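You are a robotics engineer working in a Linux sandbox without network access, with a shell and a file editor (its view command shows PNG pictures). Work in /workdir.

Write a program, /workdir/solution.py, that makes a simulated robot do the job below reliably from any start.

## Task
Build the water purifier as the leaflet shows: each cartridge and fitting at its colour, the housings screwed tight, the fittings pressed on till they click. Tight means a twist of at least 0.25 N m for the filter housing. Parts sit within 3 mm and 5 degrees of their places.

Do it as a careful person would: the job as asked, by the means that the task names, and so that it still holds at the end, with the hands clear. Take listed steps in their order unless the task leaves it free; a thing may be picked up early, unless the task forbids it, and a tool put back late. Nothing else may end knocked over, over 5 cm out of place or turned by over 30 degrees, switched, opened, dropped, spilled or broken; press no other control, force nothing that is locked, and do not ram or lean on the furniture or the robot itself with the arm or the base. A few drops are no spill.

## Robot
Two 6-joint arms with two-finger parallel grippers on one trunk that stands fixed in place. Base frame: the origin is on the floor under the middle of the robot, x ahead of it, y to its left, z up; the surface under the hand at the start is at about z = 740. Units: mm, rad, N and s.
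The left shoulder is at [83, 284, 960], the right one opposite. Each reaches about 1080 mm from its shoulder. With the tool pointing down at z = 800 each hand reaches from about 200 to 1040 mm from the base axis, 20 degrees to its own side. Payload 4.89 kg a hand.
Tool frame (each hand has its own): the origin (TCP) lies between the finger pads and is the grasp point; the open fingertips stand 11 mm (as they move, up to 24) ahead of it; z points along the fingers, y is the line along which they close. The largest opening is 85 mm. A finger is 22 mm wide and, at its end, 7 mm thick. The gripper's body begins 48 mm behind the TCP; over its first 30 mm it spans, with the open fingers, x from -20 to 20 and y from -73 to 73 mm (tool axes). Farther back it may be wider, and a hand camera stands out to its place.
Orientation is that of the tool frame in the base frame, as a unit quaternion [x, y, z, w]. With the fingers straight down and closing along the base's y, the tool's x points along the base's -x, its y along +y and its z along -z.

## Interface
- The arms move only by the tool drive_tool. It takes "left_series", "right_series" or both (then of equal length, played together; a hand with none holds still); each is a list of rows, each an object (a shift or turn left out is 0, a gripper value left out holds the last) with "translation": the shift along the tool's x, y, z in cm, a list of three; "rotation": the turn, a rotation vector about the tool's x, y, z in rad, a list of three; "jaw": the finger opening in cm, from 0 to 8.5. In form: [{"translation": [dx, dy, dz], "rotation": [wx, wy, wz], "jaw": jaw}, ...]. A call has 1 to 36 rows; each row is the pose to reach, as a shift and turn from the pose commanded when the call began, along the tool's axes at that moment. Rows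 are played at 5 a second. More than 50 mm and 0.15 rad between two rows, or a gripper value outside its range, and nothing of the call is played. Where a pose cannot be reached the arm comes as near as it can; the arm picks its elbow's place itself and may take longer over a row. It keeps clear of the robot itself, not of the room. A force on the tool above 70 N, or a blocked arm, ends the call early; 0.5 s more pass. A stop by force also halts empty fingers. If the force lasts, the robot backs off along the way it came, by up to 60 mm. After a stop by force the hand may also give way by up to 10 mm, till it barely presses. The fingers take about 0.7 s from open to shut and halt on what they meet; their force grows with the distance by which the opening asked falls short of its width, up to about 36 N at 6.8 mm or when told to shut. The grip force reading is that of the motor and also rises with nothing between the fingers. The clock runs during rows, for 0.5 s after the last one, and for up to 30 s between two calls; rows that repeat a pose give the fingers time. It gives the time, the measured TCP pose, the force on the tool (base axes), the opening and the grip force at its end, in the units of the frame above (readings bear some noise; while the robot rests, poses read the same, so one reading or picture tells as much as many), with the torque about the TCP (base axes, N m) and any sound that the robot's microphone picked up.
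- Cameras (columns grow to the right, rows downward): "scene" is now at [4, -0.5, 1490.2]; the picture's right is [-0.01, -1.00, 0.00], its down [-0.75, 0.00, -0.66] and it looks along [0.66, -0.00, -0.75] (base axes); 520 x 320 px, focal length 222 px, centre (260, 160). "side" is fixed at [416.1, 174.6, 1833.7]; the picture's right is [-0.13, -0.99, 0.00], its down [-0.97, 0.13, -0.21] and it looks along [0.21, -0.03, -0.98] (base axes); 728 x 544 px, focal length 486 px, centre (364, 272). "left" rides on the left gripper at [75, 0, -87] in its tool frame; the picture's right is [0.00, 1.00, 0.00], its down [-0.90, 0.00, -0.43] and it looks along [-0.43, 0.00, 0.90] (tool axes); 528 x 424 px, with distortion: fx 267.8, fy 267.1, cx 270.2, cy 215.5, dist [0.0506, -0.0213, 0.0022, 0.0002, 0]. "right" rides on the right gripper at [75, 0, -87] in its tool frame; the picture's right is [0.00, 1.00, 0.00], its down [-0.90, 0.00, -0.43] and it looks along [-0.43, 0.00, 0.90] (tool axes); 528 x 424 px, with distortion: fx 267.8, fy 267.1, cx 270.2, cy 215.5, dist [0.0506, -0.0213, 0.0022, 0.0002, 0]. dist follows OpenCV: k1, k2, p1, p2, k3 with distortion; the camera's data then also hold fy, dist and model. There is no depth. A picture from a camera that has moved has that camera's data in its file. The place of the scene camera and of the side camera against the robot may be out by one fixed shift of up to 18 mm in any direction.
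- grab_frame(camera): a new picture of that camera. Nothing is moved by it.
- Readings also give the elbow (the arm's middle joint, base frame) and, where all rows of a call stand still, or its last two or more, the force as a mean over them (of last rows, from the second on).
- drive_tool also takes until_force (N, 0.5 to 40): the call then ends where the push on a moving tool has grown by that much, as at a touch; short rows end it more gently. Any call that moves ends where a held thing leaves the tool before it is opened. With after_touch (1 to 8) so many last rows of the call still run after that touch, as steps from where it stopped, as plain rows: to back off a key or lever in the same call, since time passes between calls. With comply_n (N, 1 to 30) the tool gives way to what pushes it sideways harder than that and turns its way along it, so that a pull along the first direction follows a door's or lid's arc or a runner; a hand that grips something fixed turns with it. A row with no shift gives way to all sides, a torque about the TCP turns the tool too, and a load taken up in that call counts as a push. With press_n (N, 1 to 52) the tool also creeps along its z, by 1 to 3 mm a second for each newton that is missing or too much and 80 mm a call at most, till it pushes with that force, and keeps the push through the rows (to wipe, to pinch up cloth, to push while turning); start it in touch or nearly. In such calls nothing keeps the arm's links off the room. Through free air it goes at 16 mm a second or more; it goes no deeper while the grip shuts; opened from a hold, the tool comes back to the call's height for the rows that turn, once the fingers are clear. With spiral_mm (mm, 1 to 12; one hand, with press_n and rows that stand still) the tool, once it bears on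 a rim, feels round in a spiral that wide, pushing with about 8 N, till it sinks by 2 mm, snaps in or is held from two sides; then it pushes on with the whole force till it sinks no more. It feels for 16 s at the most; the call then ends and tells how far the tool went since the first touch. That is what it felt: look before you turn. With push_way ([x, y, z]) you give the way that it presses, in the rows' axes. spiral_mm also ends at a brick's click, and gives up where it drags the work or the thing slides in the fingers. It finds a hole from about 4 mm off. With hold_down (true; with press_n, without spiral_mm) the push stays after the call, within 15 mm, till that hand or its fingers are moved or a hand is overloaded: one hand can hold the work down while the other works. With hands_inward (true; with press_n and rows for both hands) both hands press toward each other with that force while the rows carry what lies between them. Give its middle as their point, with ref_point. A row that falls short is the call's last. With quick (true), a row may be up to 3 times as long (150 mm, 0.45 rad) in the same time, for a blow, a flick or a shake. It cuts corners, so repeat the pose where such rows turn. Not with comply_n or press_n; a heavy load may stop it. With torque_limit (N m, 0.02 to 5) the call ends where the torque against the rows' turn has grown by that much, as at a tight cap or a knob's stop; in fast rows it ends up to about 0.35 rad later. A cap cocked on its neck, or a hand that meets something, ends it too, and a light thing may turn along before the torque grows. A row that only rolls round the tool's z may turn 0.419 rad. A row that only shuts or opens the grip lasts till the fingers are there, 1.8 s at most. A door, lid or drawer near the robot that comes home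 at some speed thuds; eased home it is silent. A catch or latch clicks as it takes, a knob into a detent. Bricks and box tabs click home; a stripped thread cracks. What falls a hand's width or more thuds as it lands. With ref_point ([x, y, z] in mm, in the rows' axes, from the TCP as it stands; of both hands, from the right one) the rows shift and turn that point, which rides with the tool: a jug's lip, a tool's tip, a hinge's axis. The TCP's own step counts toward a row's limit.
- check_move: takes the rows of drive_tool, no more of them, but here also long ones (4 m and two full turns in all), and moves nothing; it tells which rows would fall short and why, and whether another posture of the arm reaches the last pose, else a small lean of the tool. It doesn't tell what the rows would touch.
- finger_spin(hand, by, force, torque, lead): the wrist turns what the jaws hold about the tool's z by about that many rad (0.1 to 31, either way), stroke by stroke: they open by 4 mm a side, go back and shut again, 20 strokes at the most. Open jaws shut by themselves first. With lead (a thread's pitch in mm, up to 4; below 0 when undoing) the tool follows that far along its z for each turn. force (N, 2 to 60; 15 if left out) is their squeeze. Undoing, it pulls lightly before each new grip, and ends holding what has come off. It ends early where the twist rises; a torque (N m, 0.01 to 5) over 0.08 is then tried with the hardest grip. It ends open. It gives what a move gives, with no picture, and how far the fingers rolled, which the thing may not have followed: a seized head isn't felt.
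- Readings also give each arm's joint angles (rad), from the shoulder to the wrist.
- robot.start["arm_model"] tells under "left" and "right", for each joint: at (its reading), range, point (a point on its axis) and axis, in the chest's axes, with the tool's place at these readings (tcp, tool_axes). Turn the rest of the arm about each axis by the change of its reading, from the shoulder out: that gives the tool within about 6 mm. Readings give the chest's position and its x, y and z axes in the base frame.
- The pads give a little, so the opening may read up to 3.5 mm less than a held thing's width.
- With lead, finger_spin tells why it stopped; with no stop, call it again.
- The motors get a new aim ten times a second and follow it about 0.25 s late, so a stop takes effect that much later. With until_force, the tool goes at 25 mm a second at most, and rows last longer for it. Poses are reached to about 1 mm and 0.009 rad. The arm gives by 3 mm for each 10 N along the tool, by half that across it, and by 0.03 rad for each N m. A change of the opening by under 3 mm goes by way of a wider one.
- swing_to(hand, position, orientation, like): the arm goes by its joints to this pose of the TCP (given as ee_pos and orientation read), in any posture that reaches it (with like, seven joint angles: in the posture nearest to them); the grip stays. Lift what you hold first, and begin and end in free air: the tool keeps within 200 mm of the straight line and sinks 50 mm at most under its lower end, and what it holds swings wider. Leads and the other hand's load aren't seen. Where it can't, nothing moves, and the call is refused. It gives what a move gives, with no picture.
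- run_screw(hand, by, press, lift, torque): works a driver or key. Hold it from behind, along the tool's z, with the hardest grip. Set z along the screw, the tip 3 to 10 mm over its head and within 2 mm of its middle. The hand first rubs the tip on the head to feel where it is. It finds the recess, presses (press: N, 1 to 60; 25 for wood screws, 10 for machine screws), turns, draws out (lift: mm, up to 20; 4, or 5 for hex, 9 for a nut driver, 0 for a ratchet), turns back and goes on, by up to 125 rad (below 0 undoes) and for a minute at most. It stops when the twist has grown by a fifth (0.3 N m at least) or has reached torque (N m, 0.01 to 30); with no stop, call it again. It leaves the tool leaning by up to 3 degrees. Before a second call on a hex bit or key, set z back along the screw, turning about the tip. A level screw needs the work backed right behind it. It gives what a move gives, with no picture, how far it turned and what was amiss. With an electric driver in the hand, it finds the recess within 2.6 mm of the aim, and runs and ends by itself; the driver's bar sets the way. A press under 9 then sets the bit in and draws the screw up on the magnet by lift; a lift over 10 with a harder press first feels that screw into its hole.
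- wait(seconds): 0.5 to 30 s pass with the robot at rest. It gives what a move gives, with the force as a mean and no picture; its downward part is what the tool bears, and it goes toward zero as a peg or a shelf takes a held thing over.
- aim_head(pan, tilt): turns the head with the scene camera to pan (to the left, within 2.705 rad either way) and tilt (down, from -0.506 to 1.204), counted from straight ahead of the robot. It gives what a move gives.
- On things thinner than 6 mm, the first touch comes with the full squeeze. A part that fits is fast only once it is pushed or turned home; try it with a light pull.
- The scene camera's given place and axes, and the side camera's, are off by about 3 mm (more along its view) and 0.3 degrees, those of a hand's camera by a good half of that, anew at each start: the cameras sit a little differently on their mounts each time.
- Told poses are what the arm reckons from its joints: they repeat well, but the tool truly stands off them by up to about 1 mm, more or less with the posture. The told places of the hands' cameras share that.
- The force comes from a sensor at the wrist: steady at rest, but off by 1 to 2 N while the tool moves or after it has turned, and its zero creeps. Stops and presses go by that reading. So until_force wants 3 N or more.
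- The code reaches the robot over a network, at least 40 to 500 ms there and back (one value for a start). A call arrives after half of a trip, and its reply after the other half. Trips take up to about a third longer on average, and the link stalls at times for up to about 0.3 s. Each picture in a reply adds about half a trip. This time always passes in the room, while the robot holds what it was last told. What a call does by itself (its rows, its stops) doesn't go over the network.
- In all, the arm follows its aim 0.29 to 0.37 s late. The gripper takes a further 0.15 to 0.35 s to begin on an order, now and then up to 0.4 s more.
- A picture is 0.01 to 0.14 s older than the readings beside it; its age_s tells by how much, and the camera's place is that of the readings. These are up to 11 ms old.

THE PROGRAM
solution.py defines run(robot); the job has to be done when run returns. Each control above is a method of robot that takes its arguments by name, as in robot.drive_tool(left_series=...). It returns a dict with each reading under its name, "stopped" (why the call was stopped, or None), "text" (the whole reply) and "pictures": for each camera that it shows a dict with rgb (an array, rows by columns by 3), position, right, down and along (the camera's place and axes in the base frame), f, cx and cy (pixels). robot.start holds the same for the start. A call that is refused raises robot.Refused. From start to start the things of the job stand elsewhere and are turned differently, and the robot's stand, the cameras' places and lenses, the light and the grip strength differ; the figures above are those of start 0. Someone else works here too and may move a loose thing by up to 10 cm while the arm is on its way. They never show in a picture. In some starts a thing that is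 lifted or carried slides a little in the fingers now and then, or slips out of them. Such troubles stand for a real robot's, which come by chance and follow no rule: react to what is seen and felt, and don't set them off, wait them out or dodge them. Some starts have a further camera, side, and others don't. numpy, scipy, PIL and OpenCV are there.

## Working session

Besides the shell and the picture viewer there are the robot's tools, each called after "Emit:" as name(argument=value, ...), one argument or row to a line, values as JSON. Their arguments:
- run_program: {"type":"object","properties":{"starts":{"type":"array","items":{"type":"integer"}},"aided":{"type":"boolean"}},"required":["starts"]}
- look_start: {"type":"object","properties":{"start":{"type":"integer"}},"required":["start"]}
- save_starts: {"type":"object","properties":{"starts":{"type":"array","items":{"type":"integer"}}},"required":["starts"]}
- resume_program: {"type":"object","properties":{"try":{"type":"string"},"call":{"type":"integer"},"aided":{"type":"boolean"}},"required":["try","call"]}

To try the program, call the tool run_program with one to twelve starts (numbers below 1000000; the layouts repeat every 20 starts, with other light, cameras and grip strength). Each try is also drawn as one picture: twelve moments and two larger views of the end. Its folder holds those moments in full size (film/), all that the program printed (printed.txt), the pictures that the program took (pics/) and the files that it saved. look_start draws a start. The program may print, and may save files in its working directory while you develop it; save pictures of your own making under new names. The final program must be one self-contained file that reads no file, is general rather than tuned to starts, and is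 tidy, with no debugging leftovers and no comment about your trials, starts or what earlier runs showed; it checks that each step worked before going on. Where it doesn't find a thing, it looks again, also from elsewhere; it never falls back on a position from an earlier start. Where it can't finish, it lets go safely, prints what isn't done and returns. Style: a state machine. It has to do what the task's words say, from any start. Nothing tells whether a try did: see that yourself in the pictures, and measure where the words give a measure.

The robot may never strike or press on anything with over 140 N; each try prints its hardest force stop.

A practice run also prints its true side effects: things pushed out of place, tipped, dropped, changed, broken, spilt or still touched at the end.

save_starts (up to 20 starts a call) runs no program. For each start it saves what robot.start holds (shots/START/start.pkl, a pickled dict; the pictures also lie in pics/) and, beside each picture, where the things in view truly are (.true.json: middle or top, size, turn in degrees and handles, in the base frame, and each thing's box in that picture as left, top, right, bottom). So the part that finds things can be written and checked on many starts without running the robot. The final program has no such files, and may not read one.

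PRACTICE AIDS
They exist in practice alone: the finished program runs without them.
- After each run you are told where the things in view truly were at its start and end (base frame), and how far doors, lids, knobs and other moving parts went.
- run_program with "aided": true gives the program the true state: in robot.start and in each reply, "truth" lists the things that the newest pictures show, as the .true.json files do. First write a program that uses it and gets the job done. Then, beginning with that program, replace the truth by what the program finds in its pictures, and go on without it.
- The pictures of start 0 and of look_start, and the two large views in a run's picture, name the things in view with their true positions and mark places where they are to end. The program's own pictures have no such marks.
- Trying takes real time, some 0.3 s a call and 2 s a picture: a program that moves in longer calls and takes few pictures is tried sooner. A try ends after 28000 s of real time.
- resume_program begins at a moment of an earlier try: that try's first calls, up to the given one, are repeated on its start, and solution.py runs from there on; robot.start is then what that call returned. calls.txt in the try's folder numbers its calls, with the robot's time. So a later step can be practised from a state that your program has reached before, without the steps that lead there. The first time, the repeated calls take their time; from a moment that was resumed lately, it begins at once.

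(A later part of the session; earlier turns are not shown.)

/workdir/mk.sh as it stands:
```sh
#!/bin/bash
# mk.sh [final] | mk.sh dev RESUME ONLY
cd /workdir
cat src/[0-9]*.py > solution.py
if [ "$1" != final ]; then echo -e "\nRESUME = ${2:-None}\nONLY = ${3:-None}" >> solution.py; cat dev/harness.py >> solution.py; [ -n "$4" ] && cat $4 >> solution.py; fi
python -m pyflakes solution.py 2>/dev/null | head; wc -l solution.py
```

```bash
cd /workdir && cat dev/harness.py && cat dev/story.py && diff dev/final_v4.py dev/final_v5.py
```

```text
# ================= development harness =================
import pickle, time, os, traceback
np.set_printoptions(precision=1, suppress=True, linewidth=200)
_log = open('log.txt', 'w', buffering=1)
_print = print
def log(*a): _log.write(' '.join(map(str, a)) + '\n')
def print(*a):
    log('PRINT', *a)
KINDS = {k.name: k for k in [TABLE, BASE, LEAFLET, TRAY, *RACKS, *KIT]}
def tilt_of(P): return np.degrees(np.arccos(np.clip(P[2, 2], -1, 1)))
def snapshot(j):
    th = j.scene.things
    return dict(table=j.scene.table, things=[(t.kind.name, t.pose.copy(), t.mounted) for t in th], steps=[(s.place.copy(), th.index(s.thing) if s.thing in th else None, s.turned, s.fast, s.done) for s in j.steps], hand=j.hand.name,
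                cams={h.name: (h.mount, h.white) for h in j.hands}, held=j.held, tools={h.name: (h.tool, h.opening) for h in j.hands},
                target=th.index(j.plan.thing) if j.plan and j.plan.thing in th else None, state=getattr(j, '_state', None))
class Rec:
    def __init__(s, robot):
        s.r = robot; s.start = dict(robot.start); s.Refused = robot.Refused; s.n = 0; s.job = None; s.known = []; s.truth = []; s.t = 0
        s.f = open('rec.pkl', 'wb')
        s.rng = np.random.default_rng(int(sum(int(p['rgb'].sum()) for p in s.start.get('pictures', {}).values())))
        s.slips = [int(s.rng.choice(g)) for g in globals().get('SLIPS', ())]; log('SLIPS', s.slips)
    def __getattr__(s, name):
        def call(**k):
            j = s.job; key = j.hand.name + '_series' if j else ''
            if name == 'drive_tool' and getattr(j, '_state', '') == 'carry' and j.steps.index(j.step) in s.slips and len(k[key]) > 3:
                s.slips.remove(j.steps.index(j.step)); cut = s.rng.integers(3, len(k[key]) + 1); rows = k[key] = k[key][:cut]
                for row in rows[-3:]: row['jaw'] = (j.hand.opening + 10) / 10
                s.r.drive_tool(**k); s.n += 1; o = dict(s.r.drive_tool(**{key: [{'jaw': 0}]})); o['stopped'] = 'INJECTED slip'
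            else: o = getattr(s.r, name)(**k)
            s.n += 1; s.t = o.get('t', s.t)
            s.truth = o.get('truth') or []
            rec = dict(n=s.n, name=name, args=k, reply={a: b for a, b in o.items() if a != 'pictures'})
            if name == 'grab_frame':
                rec['snap'] = snapshot(j); p = dict(o['pictures'][k['camera']]); p['png'] = cv2.imencode('.png', p.pop('rgb'))[1]; rec['picture'] = p; log(f'  {s.n} pic {k["camera"]}')
            else:
                h = j.hand.name; opts = {a: b for a, b in k.items() if 'series' not in a and a != 'push_way'}
                rows = k.get(h + '_series') or []
                heard = [l for l in o['text'].split('\n') if not l.startswith(('left', 'right', 'chest', 'head pan', 't:', 'stopped in'))]
                if h + '_ee_pos' in o:
                    log(f"  {s.n} t{s.t:.0f} {h[0]} {name if name != 'drive_tool' else len(rows)}{' jaw%.0f' % (rows[-1]['jaw'] * 10) if rows and 'jaw' in rows[-1] else ''} {opts or ''} p{np.array(o[h+'_ee_pos'])} r{o[h+'_joint angles'][6]:.2f} F{np.array(o[h+'_ft_force'])} Tz{o[h+'_wrist_torque'][2]} w{o[h+'_width']} g{o[h+'_finger_force']:.0f}",
                        ('STOP ' + o['stopped'].split('): ')[-1].replace('the force on the tool changed by as much as was asked', 'touch').split('; the commanded')[0].replace('it sank and bears again, or is held from two sides', 'sank')[:120]) if o['stopped'] else '', '|'.join(heard).replace(' tool went since the first touch', '')[:200])
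            pickle.dump(rec, s.f); s.f.flush()
            return o
        return call
    def true(s, thing):
        c = [t for t in s.truth if t['name'].endswith(thing.kind.name)]
        if not c: return ''
        t = min(c, key=lambda t: np.linalg.norm(t['centre'] - thing.middle))
        return f"ERR{thing.middle - t['centre']} tilt {tilt_of(thing.pose):.0f}/{t['tilt']}" + (f" yaw {np.degrees(heading(thing.pose[:, 0])):.1f}/{t['yaw']}" if thing.kind.keyed or thing.kind is BASE else '')
_fit = fit
def fit(body, pose, views, ways, *a, **k):
    P, q = _fit(body, pose, views, ways, *a, **k)
    st = [f.name for f in traceback.extract_stack(limit=5)]
    if not ({'readings', 'furniture', 'with_heading'} & set(st) or 'measure' in st and 'confirm' in st):
        nm = [n for n, kd in KINDS.items() if kd.body is body]
        rev = any(f.name == 'review' for f in traceback.extract_stack(limit=5))
        if not rev or q < 0.4:
            log(f"      {'review' if rev else 'fit'} {nm[0] if nm else '?'} v{len(views)} w{len(ways)} d{apply(P, body.middle) - apply(pose, body.middle)} r{np.degrees(rotvec_of(P @ inverse(pose)))} q{q:.2f}")
    return P, q
def run(robot):
    R = Rec(robot)
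    if RESUME:
        sn = pickle.load(open(RESUME, 'rb')); R.start.setdefault('arm_model', sn['arm_model']); R.n = sn['n']
        if 'left_ee_pos' not in R.start: R.start.update(robot.wait(seconds=0.5)); R.n += 1
    elif 'arm_model' not in R.start:
        R.start['arm_model'] = pickle.load(open('/workdir/runs/027_start110/snap12.pkl', 'rb'))['arm_model']; R.start.update(robot.wait(seconds=0.5))
    j = R.job = Job(R); t0 = time.time()
    def wrap_state(name):
        f = getattr(j, name)
        def g():
            p0 = j.plan; j._state = name; c0 = time.process_time()
            if name == 'choose':
                pickle.dump({**snapshot(j), 'n': R.n, 'arm_model': R.start['arm_model']}, open(f'snap{R.n}.pkl', 'wb'))
            log(f"{name.upper()} [{j.step.kind.name if j.step else '-'}] call {R.n}")
            try: out = f()
            except (Trouble, robot.Refused): raise
            except Exception: log(traceback.format_exc()); raise
            p = j.plan
            if name == 'survey':
                for t in j.scene.things: log('    ', t.kind.name, t.middle, R.true(t))
                for h in j.hands: log('    mount', h.mount[:3, 3] - CAMERA_MOUNT[:3, 3], np.degrees(rotvec_of(inverse(CAMERA_MOUNT) @ h.mount)) * 10)
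            elif name == 'choose' and out is State.AIM:
                log(f"    plan {p.hand.name} {p.thing.kind.name} at {p.thing.middle} cost {p.cost:.1f} w{p.hold.width} lean {180 - tilt_of(p.grasp):.0f}/{180 - tilt_of(p.goal @ p.hold.pose):.0f} {'mount' if p.mounts else 'DETOUR'} {p.goal[:3, 3]} cpu {time.process_time() - c0:.1f}")
            elif (p := p or p0) and R.truth:
                if j.held is not None: p.thing.pose = j.hand.tool @ j.held
                log('    =>', R.true(p.thing), '| base', R.true(j.scene.base) if name in ('carry', 'align', 'verify', 'screw') else '')
            return out
        setattr(j, name, g)
    for st in State: wrap_state(st.name.lower())
    if RESUME:
        j.scene.table = sn['table']; j.scene.things = [Thing(KINDS[n], p, m) for n, p, m in sn['things']]
        for s, (pl, i, tu, fa, s.done) in zip(j.steps, sn['steps']): s.place, s.thing, s.turned, s.fast = pl, (None if i is None else j.scene.things[i]), tu, fa
        for h in j.hands: h.mount, h.white = sn['cams'][h.name]; h.look()
        j.hand = [h for h in j.hands if h.name == sn['hand']][0]
        j.survey = lambda: State.CHOOSE
    if ONLY:
        sv = j.survey
        def survey():
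            out = sv()
            if out is State.CHOOSE:
                for i, s in enumerate(j.steps):
                    if i not in ONLY and not s.done:
                        s.turned, s.fast, s.done = 19, True, True; s.thing = Thing(s.kind, j.scene.base.pose @ s.seat, True)
                        if i < min(ONLY) or s.kind is HOUSING and 12 <= max(ONLY) and min(ONLY) >= 9: j.scene.things.append(s.thing)
            return out
        j.survey = survey; j.inspect = lambda: setattr(j, 'doubtful', False) or State.CHOOSE
    experiment(j, R) if 'experiment' in globals() else j.run()
    log(f'END t={R.t} real={time.time() - t0:.0f} left={[s.kind.name for s in j.steps if not s.done]}')
    _print(f'END t={R.t} left={[s.kind.name for s in j.steps if not s.done]}')
import re,sys,glob
for a in sys.argv[1:]:
  for f in sorted(glob.glob(f'/workdir/runs/{a}*/log.txt')):
    print('==',f.split('/')[-2]); cur=[]; name=''
    def flush(ok):
        s=' '.join(cur)
        if re.search('!|FIND|SEARCH|DETOUR|CENTRE',s): print('  ',name,first,s[:900],ok)
        cur.clear()
    for l in open(f):
        m=re.match(r'([A-Z_]+) \[(.*?)\] call (\d+)',l)
        if m:
            if not cur: first=m[3]; cur.append(':')
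            name=m[2]
            if m[1] in('FIND','SEARCH','CENTRE','INSPECT'): cur.append(m[1]+m[3])
        elif l.startswith('PRINT done'): flush('OK')
        elif l.startswith('PRINT') and 'not done' not in l: cur.append('!'+re.sub(r'stopped in row.*?: |; the comm.*|the ','',l[6:].strip())[:50]+'!')
        elif 'plan ' in l: m=re.search(r'plan (\w).*cost ([\d.]+) .*lean (\S+) (\w+)',l); cur.append(f'{m[1]}{float(m[2]):.0f}({m[3]}){"DETOUR"*(m[4]!="mount")}')
        elif 'Traceback' in l: cur.append('!CRASH')
    flush('FAILED')
1785a1786,1790
>     def enclosed(self, step):
>         """Tells whether a cartridge or a housing over the step's part keeps it at its place."""
>         return any(other.thing and other.kind is not BUNG and np.linalg.norm((other.place - step.place)[:2]) < 10
>                    for other in self.steps[self.steps.index(step) + 1:])
> 
1948,1949c1953,1954
<         """Looks at the part from above and from just before it."""
<         plan, thing = self.plan, self.plan.thing
---
>         """Looks at the part from above and from just before it; plans anew where it lies otherwise than thought."""
>         plan, thing, views = self.plan, self.plan.thing, []
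1951d1955
<         planned = thing.pose
1953,1957c1957,1965
<         self.go(self.planner.viewpoint(plan))
<         views = [self.look()]
<         self.scene.review(views[0], thing)
<         if self.scene.confirm(thing, views):
<             if apart(thing.pose, planned) > 8 or turned_apart(thing.pose, planned) > deg(20):
---
>         for from_above in (True, False):
>             self.go(self.planner.viewpoint(plan) if from_above else plan.hold.backed(plan.grasp))
>             views, thought = views + [self.look()], thing.pose
>             if from_above:
>                 self.scene.review(views[0], thing)
>             if not self.scene.confirm(thing, views):
>                 self.planner.shunned.append((plan.hand, plan.grasp))
>                 return State.FIND
>             if apart(thing.pose, thought) > 8 or turned_apart(thing.pose, thought) > deg(20):
1959,1963c1967
<             self.go(plan.hold.backed(plan.grasp))
<             if self.scene.confirm(thing, views + [self.look()]):
<                 return State.GRASP if self.planner.still_clear(plan) else State.CHOOSE
<         self.planner.shunned.append((plan.hand, plan.grasp))
<         return State.FIND
---
>         return State.GRASP if self.planner.still_clear(plan) else State.CHOOSE
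2156,2157c2160,2161
<         for step in self.steps if not self.doubtful else ():
<             bare = step.done and not step.fast and not self.stacked(step, HOUSING).thing
---
>         for step in reversed(self.steps) if not self.doubtful else ():
>             bare = step.done and not step.fast and not self.enclosed(step)
```

```bash
cd /workdir && cat src/70_job.py
```

```text
# ------------------------------------------------------------------ the job

SURVEY_LEVEL = 1100.0
STATIONS = (((450, 380), (720, -160)), ((740, 380), (450, -150)), ((720, 140), (450, -450)), ((450, 110), (740, -450)))
THREAD_RISE, THREAD_LEAD = 8.3, 2.9
EASY_TURN = 17.4
TIGHT_TWIST = 0.35
BEAR_AND_ROCK = ((0, 0, -2.5), (0, 2.5, 0), (0, -5, 0), (2.5, 2.5, 0), (-5, 0, 0), (2.5, 0, 0))
TRIES = 16


@dataclass(eq=False)
class Step:
    """A sort of part, its place in the base's frame, and how far it slides down over or into what bears it.
    It notes the thing that sits there, how far that was turned, and whether it has clicked or is tight."""
    kind: Kind
    place: np.ndarray
    entry: float
    thing: Thing = None
    turned: float = 0.0
    fast: bool = False
    done: bool = False

    @property
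    def hover(self):
        return self.entry + 12

    @property
    def seat(self):
        """Where the part is to sit now: a housing rides on its thread till it is screwed down."""
        rise = max(0.0, THREAD_RISE - THREAD_LEAD * self.turned / (2 * np.pi))
        return shift(self.place + rise * (self.kind is HOUSING) * Z)


def leaflet_steps():
    steps = [Step(RING, np.array([x, BOSS_Y, DECK]), 14) for x in BOSS_X]
    steps += [Step(kind, np.array([x, BOSS_Y, BOSS_TOP]), 15) for kind, x in zip(CARTRIDGES, BOSS_X)]
    steps += [Step(BUNG, np.array([x, BOSS_Y, BOSS_TOP + 80]), 10) for x in BOSS_X]
    steps += [Step(HOUSING, np.array([x, BOSS_Y, DECK + 3]), 101) for x in BOSS_X]
    pegs = dict(zip(FITTINGS, PEG_X))
    return steps + [Step(kind, np.array([pegs[kind], PEG_Y, DECK]), 14) for kind in (KNOB, GAUGE, SPOUT, ELBOW)]


State = enum.Enum("State", "SURVEY CHOOSE FIND SEARCH AIM GRASP LIFT CARRY ALIGN SET_DOWN INSERT PRESS VERIFY "
                           "REGRIP CENTRE SCREW TIGHTEN TAKE_OFF INSPECT BACK_OFF RECOVER FINISH")
AFTER_TROUBLE = {State.SURVEY: State.SURVEY, State.BACK_OFF: State.RECOVER, State.FINISH: None}


class Job:
    """The state machine.  Each state is the method of its name and gives the next state."""

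    def __init__(self, robot):
        self.robot = robot
        self.hands = [Hand(robot, name) for name in HOMES]
        self.scene = Scene()
        self.planner = Planner(self.scene, self.hands)
        self.steps = leaflet_steps()
        self.hand = self.hands[0]
        self.plan = self.held = self.goal = self.origin = self.overview = None
        self.tries, self.doubtful, self.tours = 0, False, itertools.count()

    def run(self):
        state = State.SURVEY
        while state:
            try:
                state = getattr(self, state.name.lower())()
            except (Trouble, self.robot.Refused) as trouble:
                print(f"{state.name.lower()}: {trouble}")
                state = AFTER_TROUBLE.get(state, State.BACK_OFF)

    # ---- means

    @property
    def step(self):
        return next((step for step in self.steps if not step.done), None)

    @property
    def seat(self):
        return self.scene.base.pose @ self.step.seat

    @property
    def target(self):
        """The tool's pose with the held part at its goal."""
        return (self.scene.base.pose @ self.goal if self.plan.mounts else self.plan.goal) @ inverse(self.held)

    def stacked(self, step, kind):
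        """The step of the given kind that has its place over or under that of this step."""
        return min((other for other in self.steps if other.kind is kind),
                   key=lambda other: abs(other.place[0] - step.place[0]))

    def enclosed(self, step):
        """Tells whether a cartridge or a housing over the step's part keeps it at its place."""
        return any(other.thing and other.kind is not BUNG and np.linalg.norm((other.place - step.place)[:2]) < 10
                   for other in self.steps[self.steps.index(step) + 1:])

    def out_of_tries(self):
        self.tries += 1
        return self.tries > TRIES

    def holding(self):
        hold, opening = self.plan.hold, self.hand.opening
        return opening > 3 and (hold.makeshift or abs(opening - hold.width) < 5)

    def check_hold(self):
        if not self.holding():
            raise Trouble(f"the {self.plan.thing.kind.name} has slipped")

    def go(self, goal):
        balls, load = hand_balls(self.hand.opening), None
        if self.held is not None:
            load = self.plan.thing
            balls = np.vstack([balls, np.insert(apply(self.held, load.kind.body.points[::3]), 3, 0, axis=1)])
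        corners = self.planner.route(self.hand, goal, balls, load)
        if corners is None:
            raise Trouble("no clear way")
        self.hand.travel(corners)

    def work_with(self, chosen):
        """Parks every hand but the chosen one."""
        for self.hand in sorted(self.hands, key=lambda hand: hand is not self.hand):
            if self.hand is not chosen and not self.hand.parked:
                self.go(self.hand.home)
        self.hand = chosen or self.hand

    def look(self):
        if self.held is not None:
            self.plan.thing.pose = self.hand.tool @ self.held
        return self.hand.look()

    def look_down_on(self, point):
        """Views of a place on the table from two sides."""
        if self.held is None:
            self.work_with(min(self.hands, key=lambda hand: np.linalg.norm(hand.arm.root - point) + 150 * hand.parked))
        views = []
        for offset in ((45, 70), (0, -70)):
            x, y = np.clip(point[:2] + offset, (380, -800), (1000, 380))
            self.go(self.hand.arm.within_reach(placed(FINGERS_DOWN, (x, y, 1020))))
            views.append(self.look())
        return views

    def check_base(self, views):
        """Measures the base, and looks for it where it has been moved; tells whether it was at its place."""
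        if self.scene.confirm_base(views):
            return True
        if not self.scene.seek_base(self.look_down_on(self.scene.base.middle)):
            raise Trouble("the base is not in sight")
        return False

    def tour(self):
        """Views of the whole table, by hand; each tour takes them from other places than the last."""
        views, offset = {hand: [] for hand in self.hands}, next(self.tours) % 4 * np.array([-25.0, -30, 15])
        for places in STATIONS:
            travel_together(self.hands, [placed(FINGERS_DOWN, (*place, SURVEY_LEVEL) + offset) for place in places])
            for hand in self.hands:
                views[hand].append(hand.look())
        return views

    def lower(self, past=5.0):
        """Lowers the part till it bears, at most so far past its goal; feels for the way in where it stops short."""
        hand, target = self.hand, self.target
        touched = hand.feel(shift(0, 0, self.shortfall()) @ target, shift(0, 0, -past) @ target, 6)
        onto_peg = self.plan.thing.kind is SPOUT and self.plan.goal[2, 2] > 0.95
        guided = self.holding() and (self.plan.mounts or onto_peg)
        if guided and touched and self.shortfall() > 3.5 and not hand.clicked:
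            hand.spiral()

    def shortfall(self):
        return self.hand.tool[2, 3] - self.target[2, 3]

    def let_go(self):
        """Opens the fingers and draws them back from the part."""
        self.plan.thing.pose, self.held = self.hand.tool @ self.held, None
        self.hand.grip(max(self.plan.hold.opening, self.hand.opening + 8))
        self.hand.travel([self.plan.hold.backed(self.hand.tool)], step=15)

    def put_back(self):
        """Makes the place from which the held part was taken its goal, and gives the state that follows."""
        self.plan = replace(self.plan, goal=self.origin, mounts=False)
        return State.CARRY

    def adopt(self, thing):
        """Notes that the thing sits at the seat of the open step, and gives the state that follows."""
        step = self.step
        step.thing, thing.mounted, step.done = thing, True, step.fast or step.kind is not HOUSING
        if step.kind in CARTRIDGES:
            self.stacked(step, BUNG).place[:2] = (inverse(self.scene.base.pose) @ thing.pose)[:2, 3]
        if not step.done:
            return State.REGRIP
        print(f"done: {step.kind.name}")
        self.plan, self.tries = None, 0
        self.planner.shunned.clear()
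        self.doubtful |= bool(self.step and self.step.kind is HOUSING)
        return State.CHOOSE

    # ---- states

    def survey(self):
        """Looks over the table, finds the large things, trues the cameras on the base and finds the parts."""
        if self.out_of_tries():
            travel_together(self.hands, [hand.home for hand in self.hands])
            return State.FINISH
        by_hand = self.tour()
        views, scene = sum(by_hand.values(), []), self.scene
        for hand, own in by_hand.items():
            hand.white = table_white(own, scene.level)
            for view in own:
                view.balance(hand.white)
        if not scene.furnish(views):
            return State.SURVEY
        for hand, own in by_hand.items():
            hand.mount, quality = calibrate(own, scene.base.pose)
            if quality < 0.65 or not scene.furnish(views):
                return State.SURVEY
        scene.stock(views)
        self.tries = 0
        return State.CHOOSE

    def choose(self):
        """Plans the next move for the leaflet's first open step; a part astray on the base comes first."""
        if not self.step or self.out_of_tries():
            return State.FINISH
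        if self.doubtful:
            return State.INSPECT
        if self.step.thing:
            return State.REGRIP
        things = self.scene.loose(self.step.kind)
        things = [thing for thing in things if self.scene.on_deck(thing.middle)] or things
        for thing in things:
            if (self.step.fast or thing.kind not in FITTINGS) and sits_at(thing.kind, thing.pose, self.seat):
                return self.adopt(thing)
        self.plan = self.planner.mounting(things, self.seat) if things else None
        return State.AIM if self.plan else State.SEARCH

    def find(self):
        """Looks for the part round the place where it was last, and on the base."""
        scene, thing, self.plan = self.scene, self.plan.thing, None
        views = self.look_down_on(thing.middle)
        scene.confirm_base(views)
        scene.things.remove(thing)
        maybe_seated = thing.kind is self.step.kind and np.linalg.norm((thing.pose - self.seat)[:2, 3]) < 30
        found = scene.seek(thing.kind, views, thing.middle, 320, self.seat if maybe_seated else None)
        return State.CHOOSE if found and self.tries < TRIES / 2 else State.SEARCH

    def search(self):
        """Looks for all loose parts over the whole table, and for one that is still missing on and round the base."""
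        scene, kind = self.scene, self.step.kind
        self.tries += 2
        self.work_with(None)
        scene.things = scene.besides(*scene.loose(kind))
        scene.stock(sum(self.tour().values(), []))
        if len(scene.all(kind)) < KIT[kind]:
            views = self.look_down_on(scene.base.middle)
            if self.check_base(views):
                scene.seek(kind, views, scene.base.middle, 320, self.seat)
        return State.CHOOSE

    def aim(self):
        """Looks at the part from above and from just before it; plans anew where it lies otherwise than thought."""
        plan, thing, views = self.plan, self.plan.thing, []
        self.work_with(plan.hand)
        self.hand.grip(plan.hold.opening)
        for from_above in (True, False):
            self.go(self.planner.viewpoint(plan) if from_above else plan.hold.backed(plan.grasp))
            views, thought = views + [self.look()], thing.pose
            if from_above:
                self.scene.review(views[0], thing)
            if not self.scene.confirm(thing, views):
                self.planner.shunned.append((plan.hand, plan.grasp))
                return State.FIND
            if apart(thing.pose, thought) > 8 or turned_apart(thing.pose, thought) > deg(20):
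                return State.CHOOSE
        return State.GRASP if self.planner.still_clear(plan) else State.CHOOSE

    def grasp(self):
        """Takes the part, by a makeshift hold as deep as it goes.  One on its seat only wants setting straight."""
        plan, hand, grasp = self.plan, self.hand, self.plan.grasp
        deepest = grasp @ shift(0, 0, plan.hold.makeshift * plan.thing.kind.body.extent / 6)
        touched = hand.feel(plan.hold.backed(grasp), deepest, 6)
        short = (inverse(hand.tool) @ grasp)[2, 3]
        if touched and short > 2.5:
            raise Trouble("the fingers met something")
        hand.clicked = False
        hand.grip(0)
        self.held, self.origin = shift(0, 0, plan.hold.makeshift * short) @ inverse(plan.hold.pose), plan.thing.pose
        self.goal = inverse(self.scene.base.pose) @ plan.goal
        if not self.holding():
            self.let_go()
            raise Trouble(f"the fingers did not get the {plan.thing.kind.name}")
        on_seat = plan.mounts and sits_at(plan.thing.kind, self.origin, self.seat, slack=2)
        return State.INSERT if on_seat else State.LIFT

    def lift(self):
        """Raises the part straight up; off the base warily, since it may be caught there or stir other parts.
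        A housing that its thread holds is turned back."""
        hand, thing = self.hand, self.plan.thing
        raised = shift(0, 0, self.planner.lift(thing, self.origin)) @ hand.tool
        if not self.scene.on_deck(thing.middle):
            hand.travel([raised], step=12)
            return State.CARRY
        self.doubtful = True
        turns_back = [0.25] * 4 if thing.kind is HOUSING and thing.upright else []
        while hand.feel(hand.tool, placed(hand.tool, raised[:3, 3]), 8) and self.holding():
            if not turns_back:
                self.let_go()
                raise Trouble(f"the {thing.kind.name} is caught")
            hand.twist(self.plan.hold, -turns_back.pop(), lead=THREAD_LEAD)
        return State.CARRY

    def carry(self):
        """Brings the part over its goal, higher than all that is mounted, and checks the base."""
        top = max(thing.top for thing in self.scene.built)
        rise = max(top - self.seat[2, 3], self.step.hover) + 20 if self.plan.mounts else 50
        self.go(self.hand.arm.within_reach(shift(0, 0, rise) @ self.target))
        self.overview = self.look()
        return State.ALIGN if not self.plan.mounts or self.check_base([self.overview]) else State.BACK_OFF

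    def align(self):
        """Hovers close over the goal; measures the base and how the part sits in the fingers."""
        thing = self.plan.thing
        self.go(shift(0, 0, self.step.hover if self.plan.mounts else 25) @ self.target)
        view = self.look()
        if self.plan.mounts:
            self.check_hold()
            self.scene.confirm_base([view])
        x, y, z = view.tool[:3, :3].T
        views, body = [self.overview.taken_from(view.tool), view], thing.kind.seen_at(thing.pose).body
        turns = [y] if thing.kind.round else [y, thing.pose[:3, 2]]
        pose, quality = refit(body, thing.pose, views, freedom([x]), freedom([x, z], turns))
        if quality > PRESENT and not self.plan.hold.blind:
            self.held = inverse(view.tool) @ (with_heading(thing.kind, pose, views) if self.plan.mounts else pose)
        if self.plan.mounts and turned_apart(self.target, view.tool) > deg(20):
            return self.put_back()
        return State.INSERT if self.plan.mounts else State.SET_DOWN

    def set_down(self):
        """Leaves the part at a spot from which it is taken anew."""
        self.lower()
        self.let_go()
        self.plan.thing.pose[2, 3] = self.plan.goal[2, 3]
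        return State.CHOOSE if self.scene.confirm(self.plan.thing, [self.look()]) else State.FIND

    def insert(self):
        """Lowers the part onto its seat.  A housing is let go just over its thread, to centre itself on it.
        A part that has slid up in the fingers sinks the last bit by itself."""
        kind = self.step.kind
        self.lower(-3 if kind is HOUSING else 5)
        self.check_hold()
        if kind in FITTINGS:
            return State.PRESS
        if self.shortfall() > (5 if kind is HOUSING else self.step.entry - 2.5):
            raise Trouble(f"the {kind.name} did not go home")
        self.let_go()
        return State.VERIFY

    def press(self):
        """Presses a fitting, and rocks it where it is canted, till it clicks.
        The hand bears on it while the fingers open, since a light pull would pop it off."""
        hand, step = self.hand, self.step
        if not hand.clicked and self.shortfall() < 8:
            hand.feel(hand.tool, shift(0, 0, -self.shortfall() - 9) @ hand.tool, 14)
        for nudge in BEAR_AND_ROCK if hand.clicked or abs(self.shortfall()) < 8 else ():
            hand.follow([shift(self.seat[:3, :3] @ nudge) @ hand.tool] * 3)
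            if hand.clicked:
                break
        else:
            raise Trouble(f"the {step.kind.name} did not click")
        self.let_go()
        step.fast = hand.clicked
        if not step.fast:
            print(f"the {step.kind.name} has popped off")
        return State.VERIFY if step.fast else State.CHOOSE

    def verify(self):
        """Looks whether the part that was let go sits at its seat."""
        thing, view = self.plan.thing, self.look()
        self.scene.confirm_base([view])
        if self.scene.confirm_seat(thing, self.seat, [view]) or self.step.fast:
            return self.adopt(thing)
        self.doubtful = True
        return State.FIND

    def regrip(self):
        """Checks the bung under the housing, and puts round the housing the fingers that can turn it best."""
        self.plan = self.planner.screwing(self.step.thing, self.seat)
        if not self.plan:
            raise Trouble("no hand can turn the housing")
        hand, hold = self.plan.hand, self.plan.hold
        self.goal = inverse(self.scene.base.pose) @ self.plan.goal
        self.work_with(hand)
        hand.grip(hold.opening)
        self.go(hand.arm.within_reach(hold.backed(self.plan.goal @ hold.pose)))
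        view = self.look()
        if not self.check_base([view]):
            return State.CHOOSE
        if not self.step.turned and not shows_through(self.stacked(self.step, BUNG).thing, view):
            print("the bung under the housing is not at its seat")
            return State.TAKE_OFF
        grasp = self.scene.base.pose @ self.goal @ hold.pose
        if hand.feel(hold.backed(grasp, 0.7), grasp, 6):
            raise Trouble("the fingers met something")
        offset = np.linalg.norm((self.step.thing.pose - self.seat)[:2, 3])
        return State.CENTRE if offset > 1.5 or self.tries > 1 else State.SCREW

    def centre(self):
        """Nudges the housing onto the middle of its thread, from two ways at right angles."""
        hand, hold = self.hand, self.plan.hold
        low = self.planner.spin(hand, hand.tool, hold, self.step.thing)[0]
        for angle in (0, min(np.pi / 2, hand.roll - low)):
            hand.twist(hold, angle)
            hand.grip(0)
            hand.grip(hold.opening)
        return State.SCREW

    def screw(self):
        """Turns the housing by one stroke of the wrist, slowly near the end of the thread."""
        hand, step, hold = self.hand, self.step, self.plan.hold
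        low, high = self.planner.spin(hand, hand.tool, hold, step.thing)
        hand.twist(hold, hand.roll - high)
        hand.grip(0)
        resisted = False
        while hand.roll > low + 0.1 and not resisted:
            before, easy = hand.roll, EASY_TURN - step.turned
            angle, speed, limit = (easy, FAST_ROLL, 0.55) if easy > 0.5 else (0.8, 0.08, 0.3)
            resisted = hand.twist(hold, min(angle, before - low), speed, THREAD_LEAD, torque_limit=limit)
            step.turned += before - hand.roll
        hand.grip(hold.opening)
        if resisted:
            return State.TIGHTEN
        if step.turned < 2 * EASY_TURN:
            return State.SCREW
        print("the housing does not draw tight")
        hand.travel([hold.backed(hand.tool)], step=15)
        return State.TAKE_OFF

    def tighten(self):
        """Turns the housing on by small steps, and measures the twist that it bears against that of open fingers."""
        hand, hold = self.hand, self.plan.hold
        hand.twist(hold, min(0, hand.roll - self.planner.spin(hand, hand.tool, hold, self.step.thing)[0] - 0.3))
        hand.grip(0)
        slack = hand.torque
        for _ in range(10):
            hand.twist(hold, 0.025)
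            if hand.torque - slack > TIGHT_TWIST + 0.15:
                break
        borne = hand.torque
        hand.grip(hold.opening)
        if borne - hand.torque < TIGHT_TWIST:
            return State.FINISH if self.out_of_tries() else State.SCREW
        print(f"the housing bears {borne - hand.torque:.2f} N m")
        self.step.fast = True
        hand.travel([hold.backed(hand.tool)], step=15)
        return State.VERIFY

    def take_off(self):
        """Plans to put the housing aside, so that what is under it can be inspected."""
        step = self.step
        self.plan = self.planner.removal(step.thing)
        step.thing.mounted, step.thing, step.turned = False, None, 0.0
        return State.AIM if self.plan else State.CHOOSE

    def inspect(self):
        """Checks that the parts that merely lie on the base are still there: after a trouble, and before a housing."""
        scene, views = self.scene, self.look_down_on(self.scene.base.middle)
        self.doubtful = not self.check_base(views)
        for step in reversed(self.steps) if not self.doubtful else ():
            bare = step.done and not step.fast and not self.enclosed(step)
            plain = [view for view in views if bare and scene.in_sight(step.thing, view) > 0.35]
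            if plain and not scene.confirm_seat(step.thing, scene.base.pose @ step.seat, plain):
                print(f"a {step.kind.name} has left its seat")
                scene.things.remove(step.thing)
                step.thing, step.done = None, False
        return State.CHOOSE

    def back_off(self):
        """After a trouble, raises a held part clear of its goal, or draws the empty fingers back."""
        hand, plan = self.hand, self.plan
        hand.pause()
        self.doubtful |= bool(self.scene.on_deck(hand.tool[:3, 3]))
        if self.held is not None and hand.opening <= 3:
            plan.thing.pose, self.held = self.scene.settled(plan.thing.kind, hand.tool @ self.held), None
        elif self.held is None and plan and plan.hand is hand:
            self.planner.shunned.append((hand, plan.grasp))
            hand.grip(plan.hold.opening)
        if self.held is not None:
            if apart(hand.tool, self.target) < self.step.hover:
                hand.feel(hand.tool, shift(0, 0, self.step.hover - self.shortfall()) @ hand.tool, 15)
        elif plan and apart(hand.tool, plan.grasp) < plan.hold.back - 10:
            hand.travel([plan.hold.backed(hand.tool, 1 - apart(hand.tool, plan.grasp) / plan.hold.back)], step=10)
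        return State.RECOVER

    def recover(self):
        """A part that is still held is tried again or put back, and one that is not is looked for.
        After a trouble with no part at hand, the hands start anew from their homes."""
        if self.out_of_tries():
            return State.FINISH
        if self.held is not None and self.holding() and self.tries % 3:
            return State.CARRY
        if self.held is not None:
            self.planner.shunned.append((self.hand, self.target))
            return self.put_back()
        if not self.plan:
            self.work_with(None)
        return State.FIND if self.plan and not self.step.thing else State.CHOOSE

    def finish(self):
        """Tells what is not done, sets down what is still held, and takes the hands away."""
        for step in self.steps:
            if not step.done:
                print(f"not done: {step.kind.name}")
        if self.held is not None:
            self.put_back()
            self.go(shift(0, 0, 25) @ self.target)
            self.set_down()
        self.work_with(None)
        if sum(hand.clicks for hand in self.hands) < sum(step.fast for step in self.steps if step.kind in FITTINGS):
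            print("not done: a fitting has popped off again")


def run(robot):
    Job(robot).run()
```

```bash
cd /workdir && ./mk.sh final; python dev/lint.py; awk 'length>120' solution.py; cmp solution.py dev/final_v5.py && echo same; grep -n "open(\|pickle\|SLIPS\|truth" solution.py; ls runs | grep -E "start3[3-9]"
```

```text
2215 solution.py
undefined self top
ok
same
009_start33
009_start34
009_start35
009_start36
009_start37
009_start38
009_start39
015_start34
016_start34
017_start34
017_start39
018_start33
018_start34
018_start38
```

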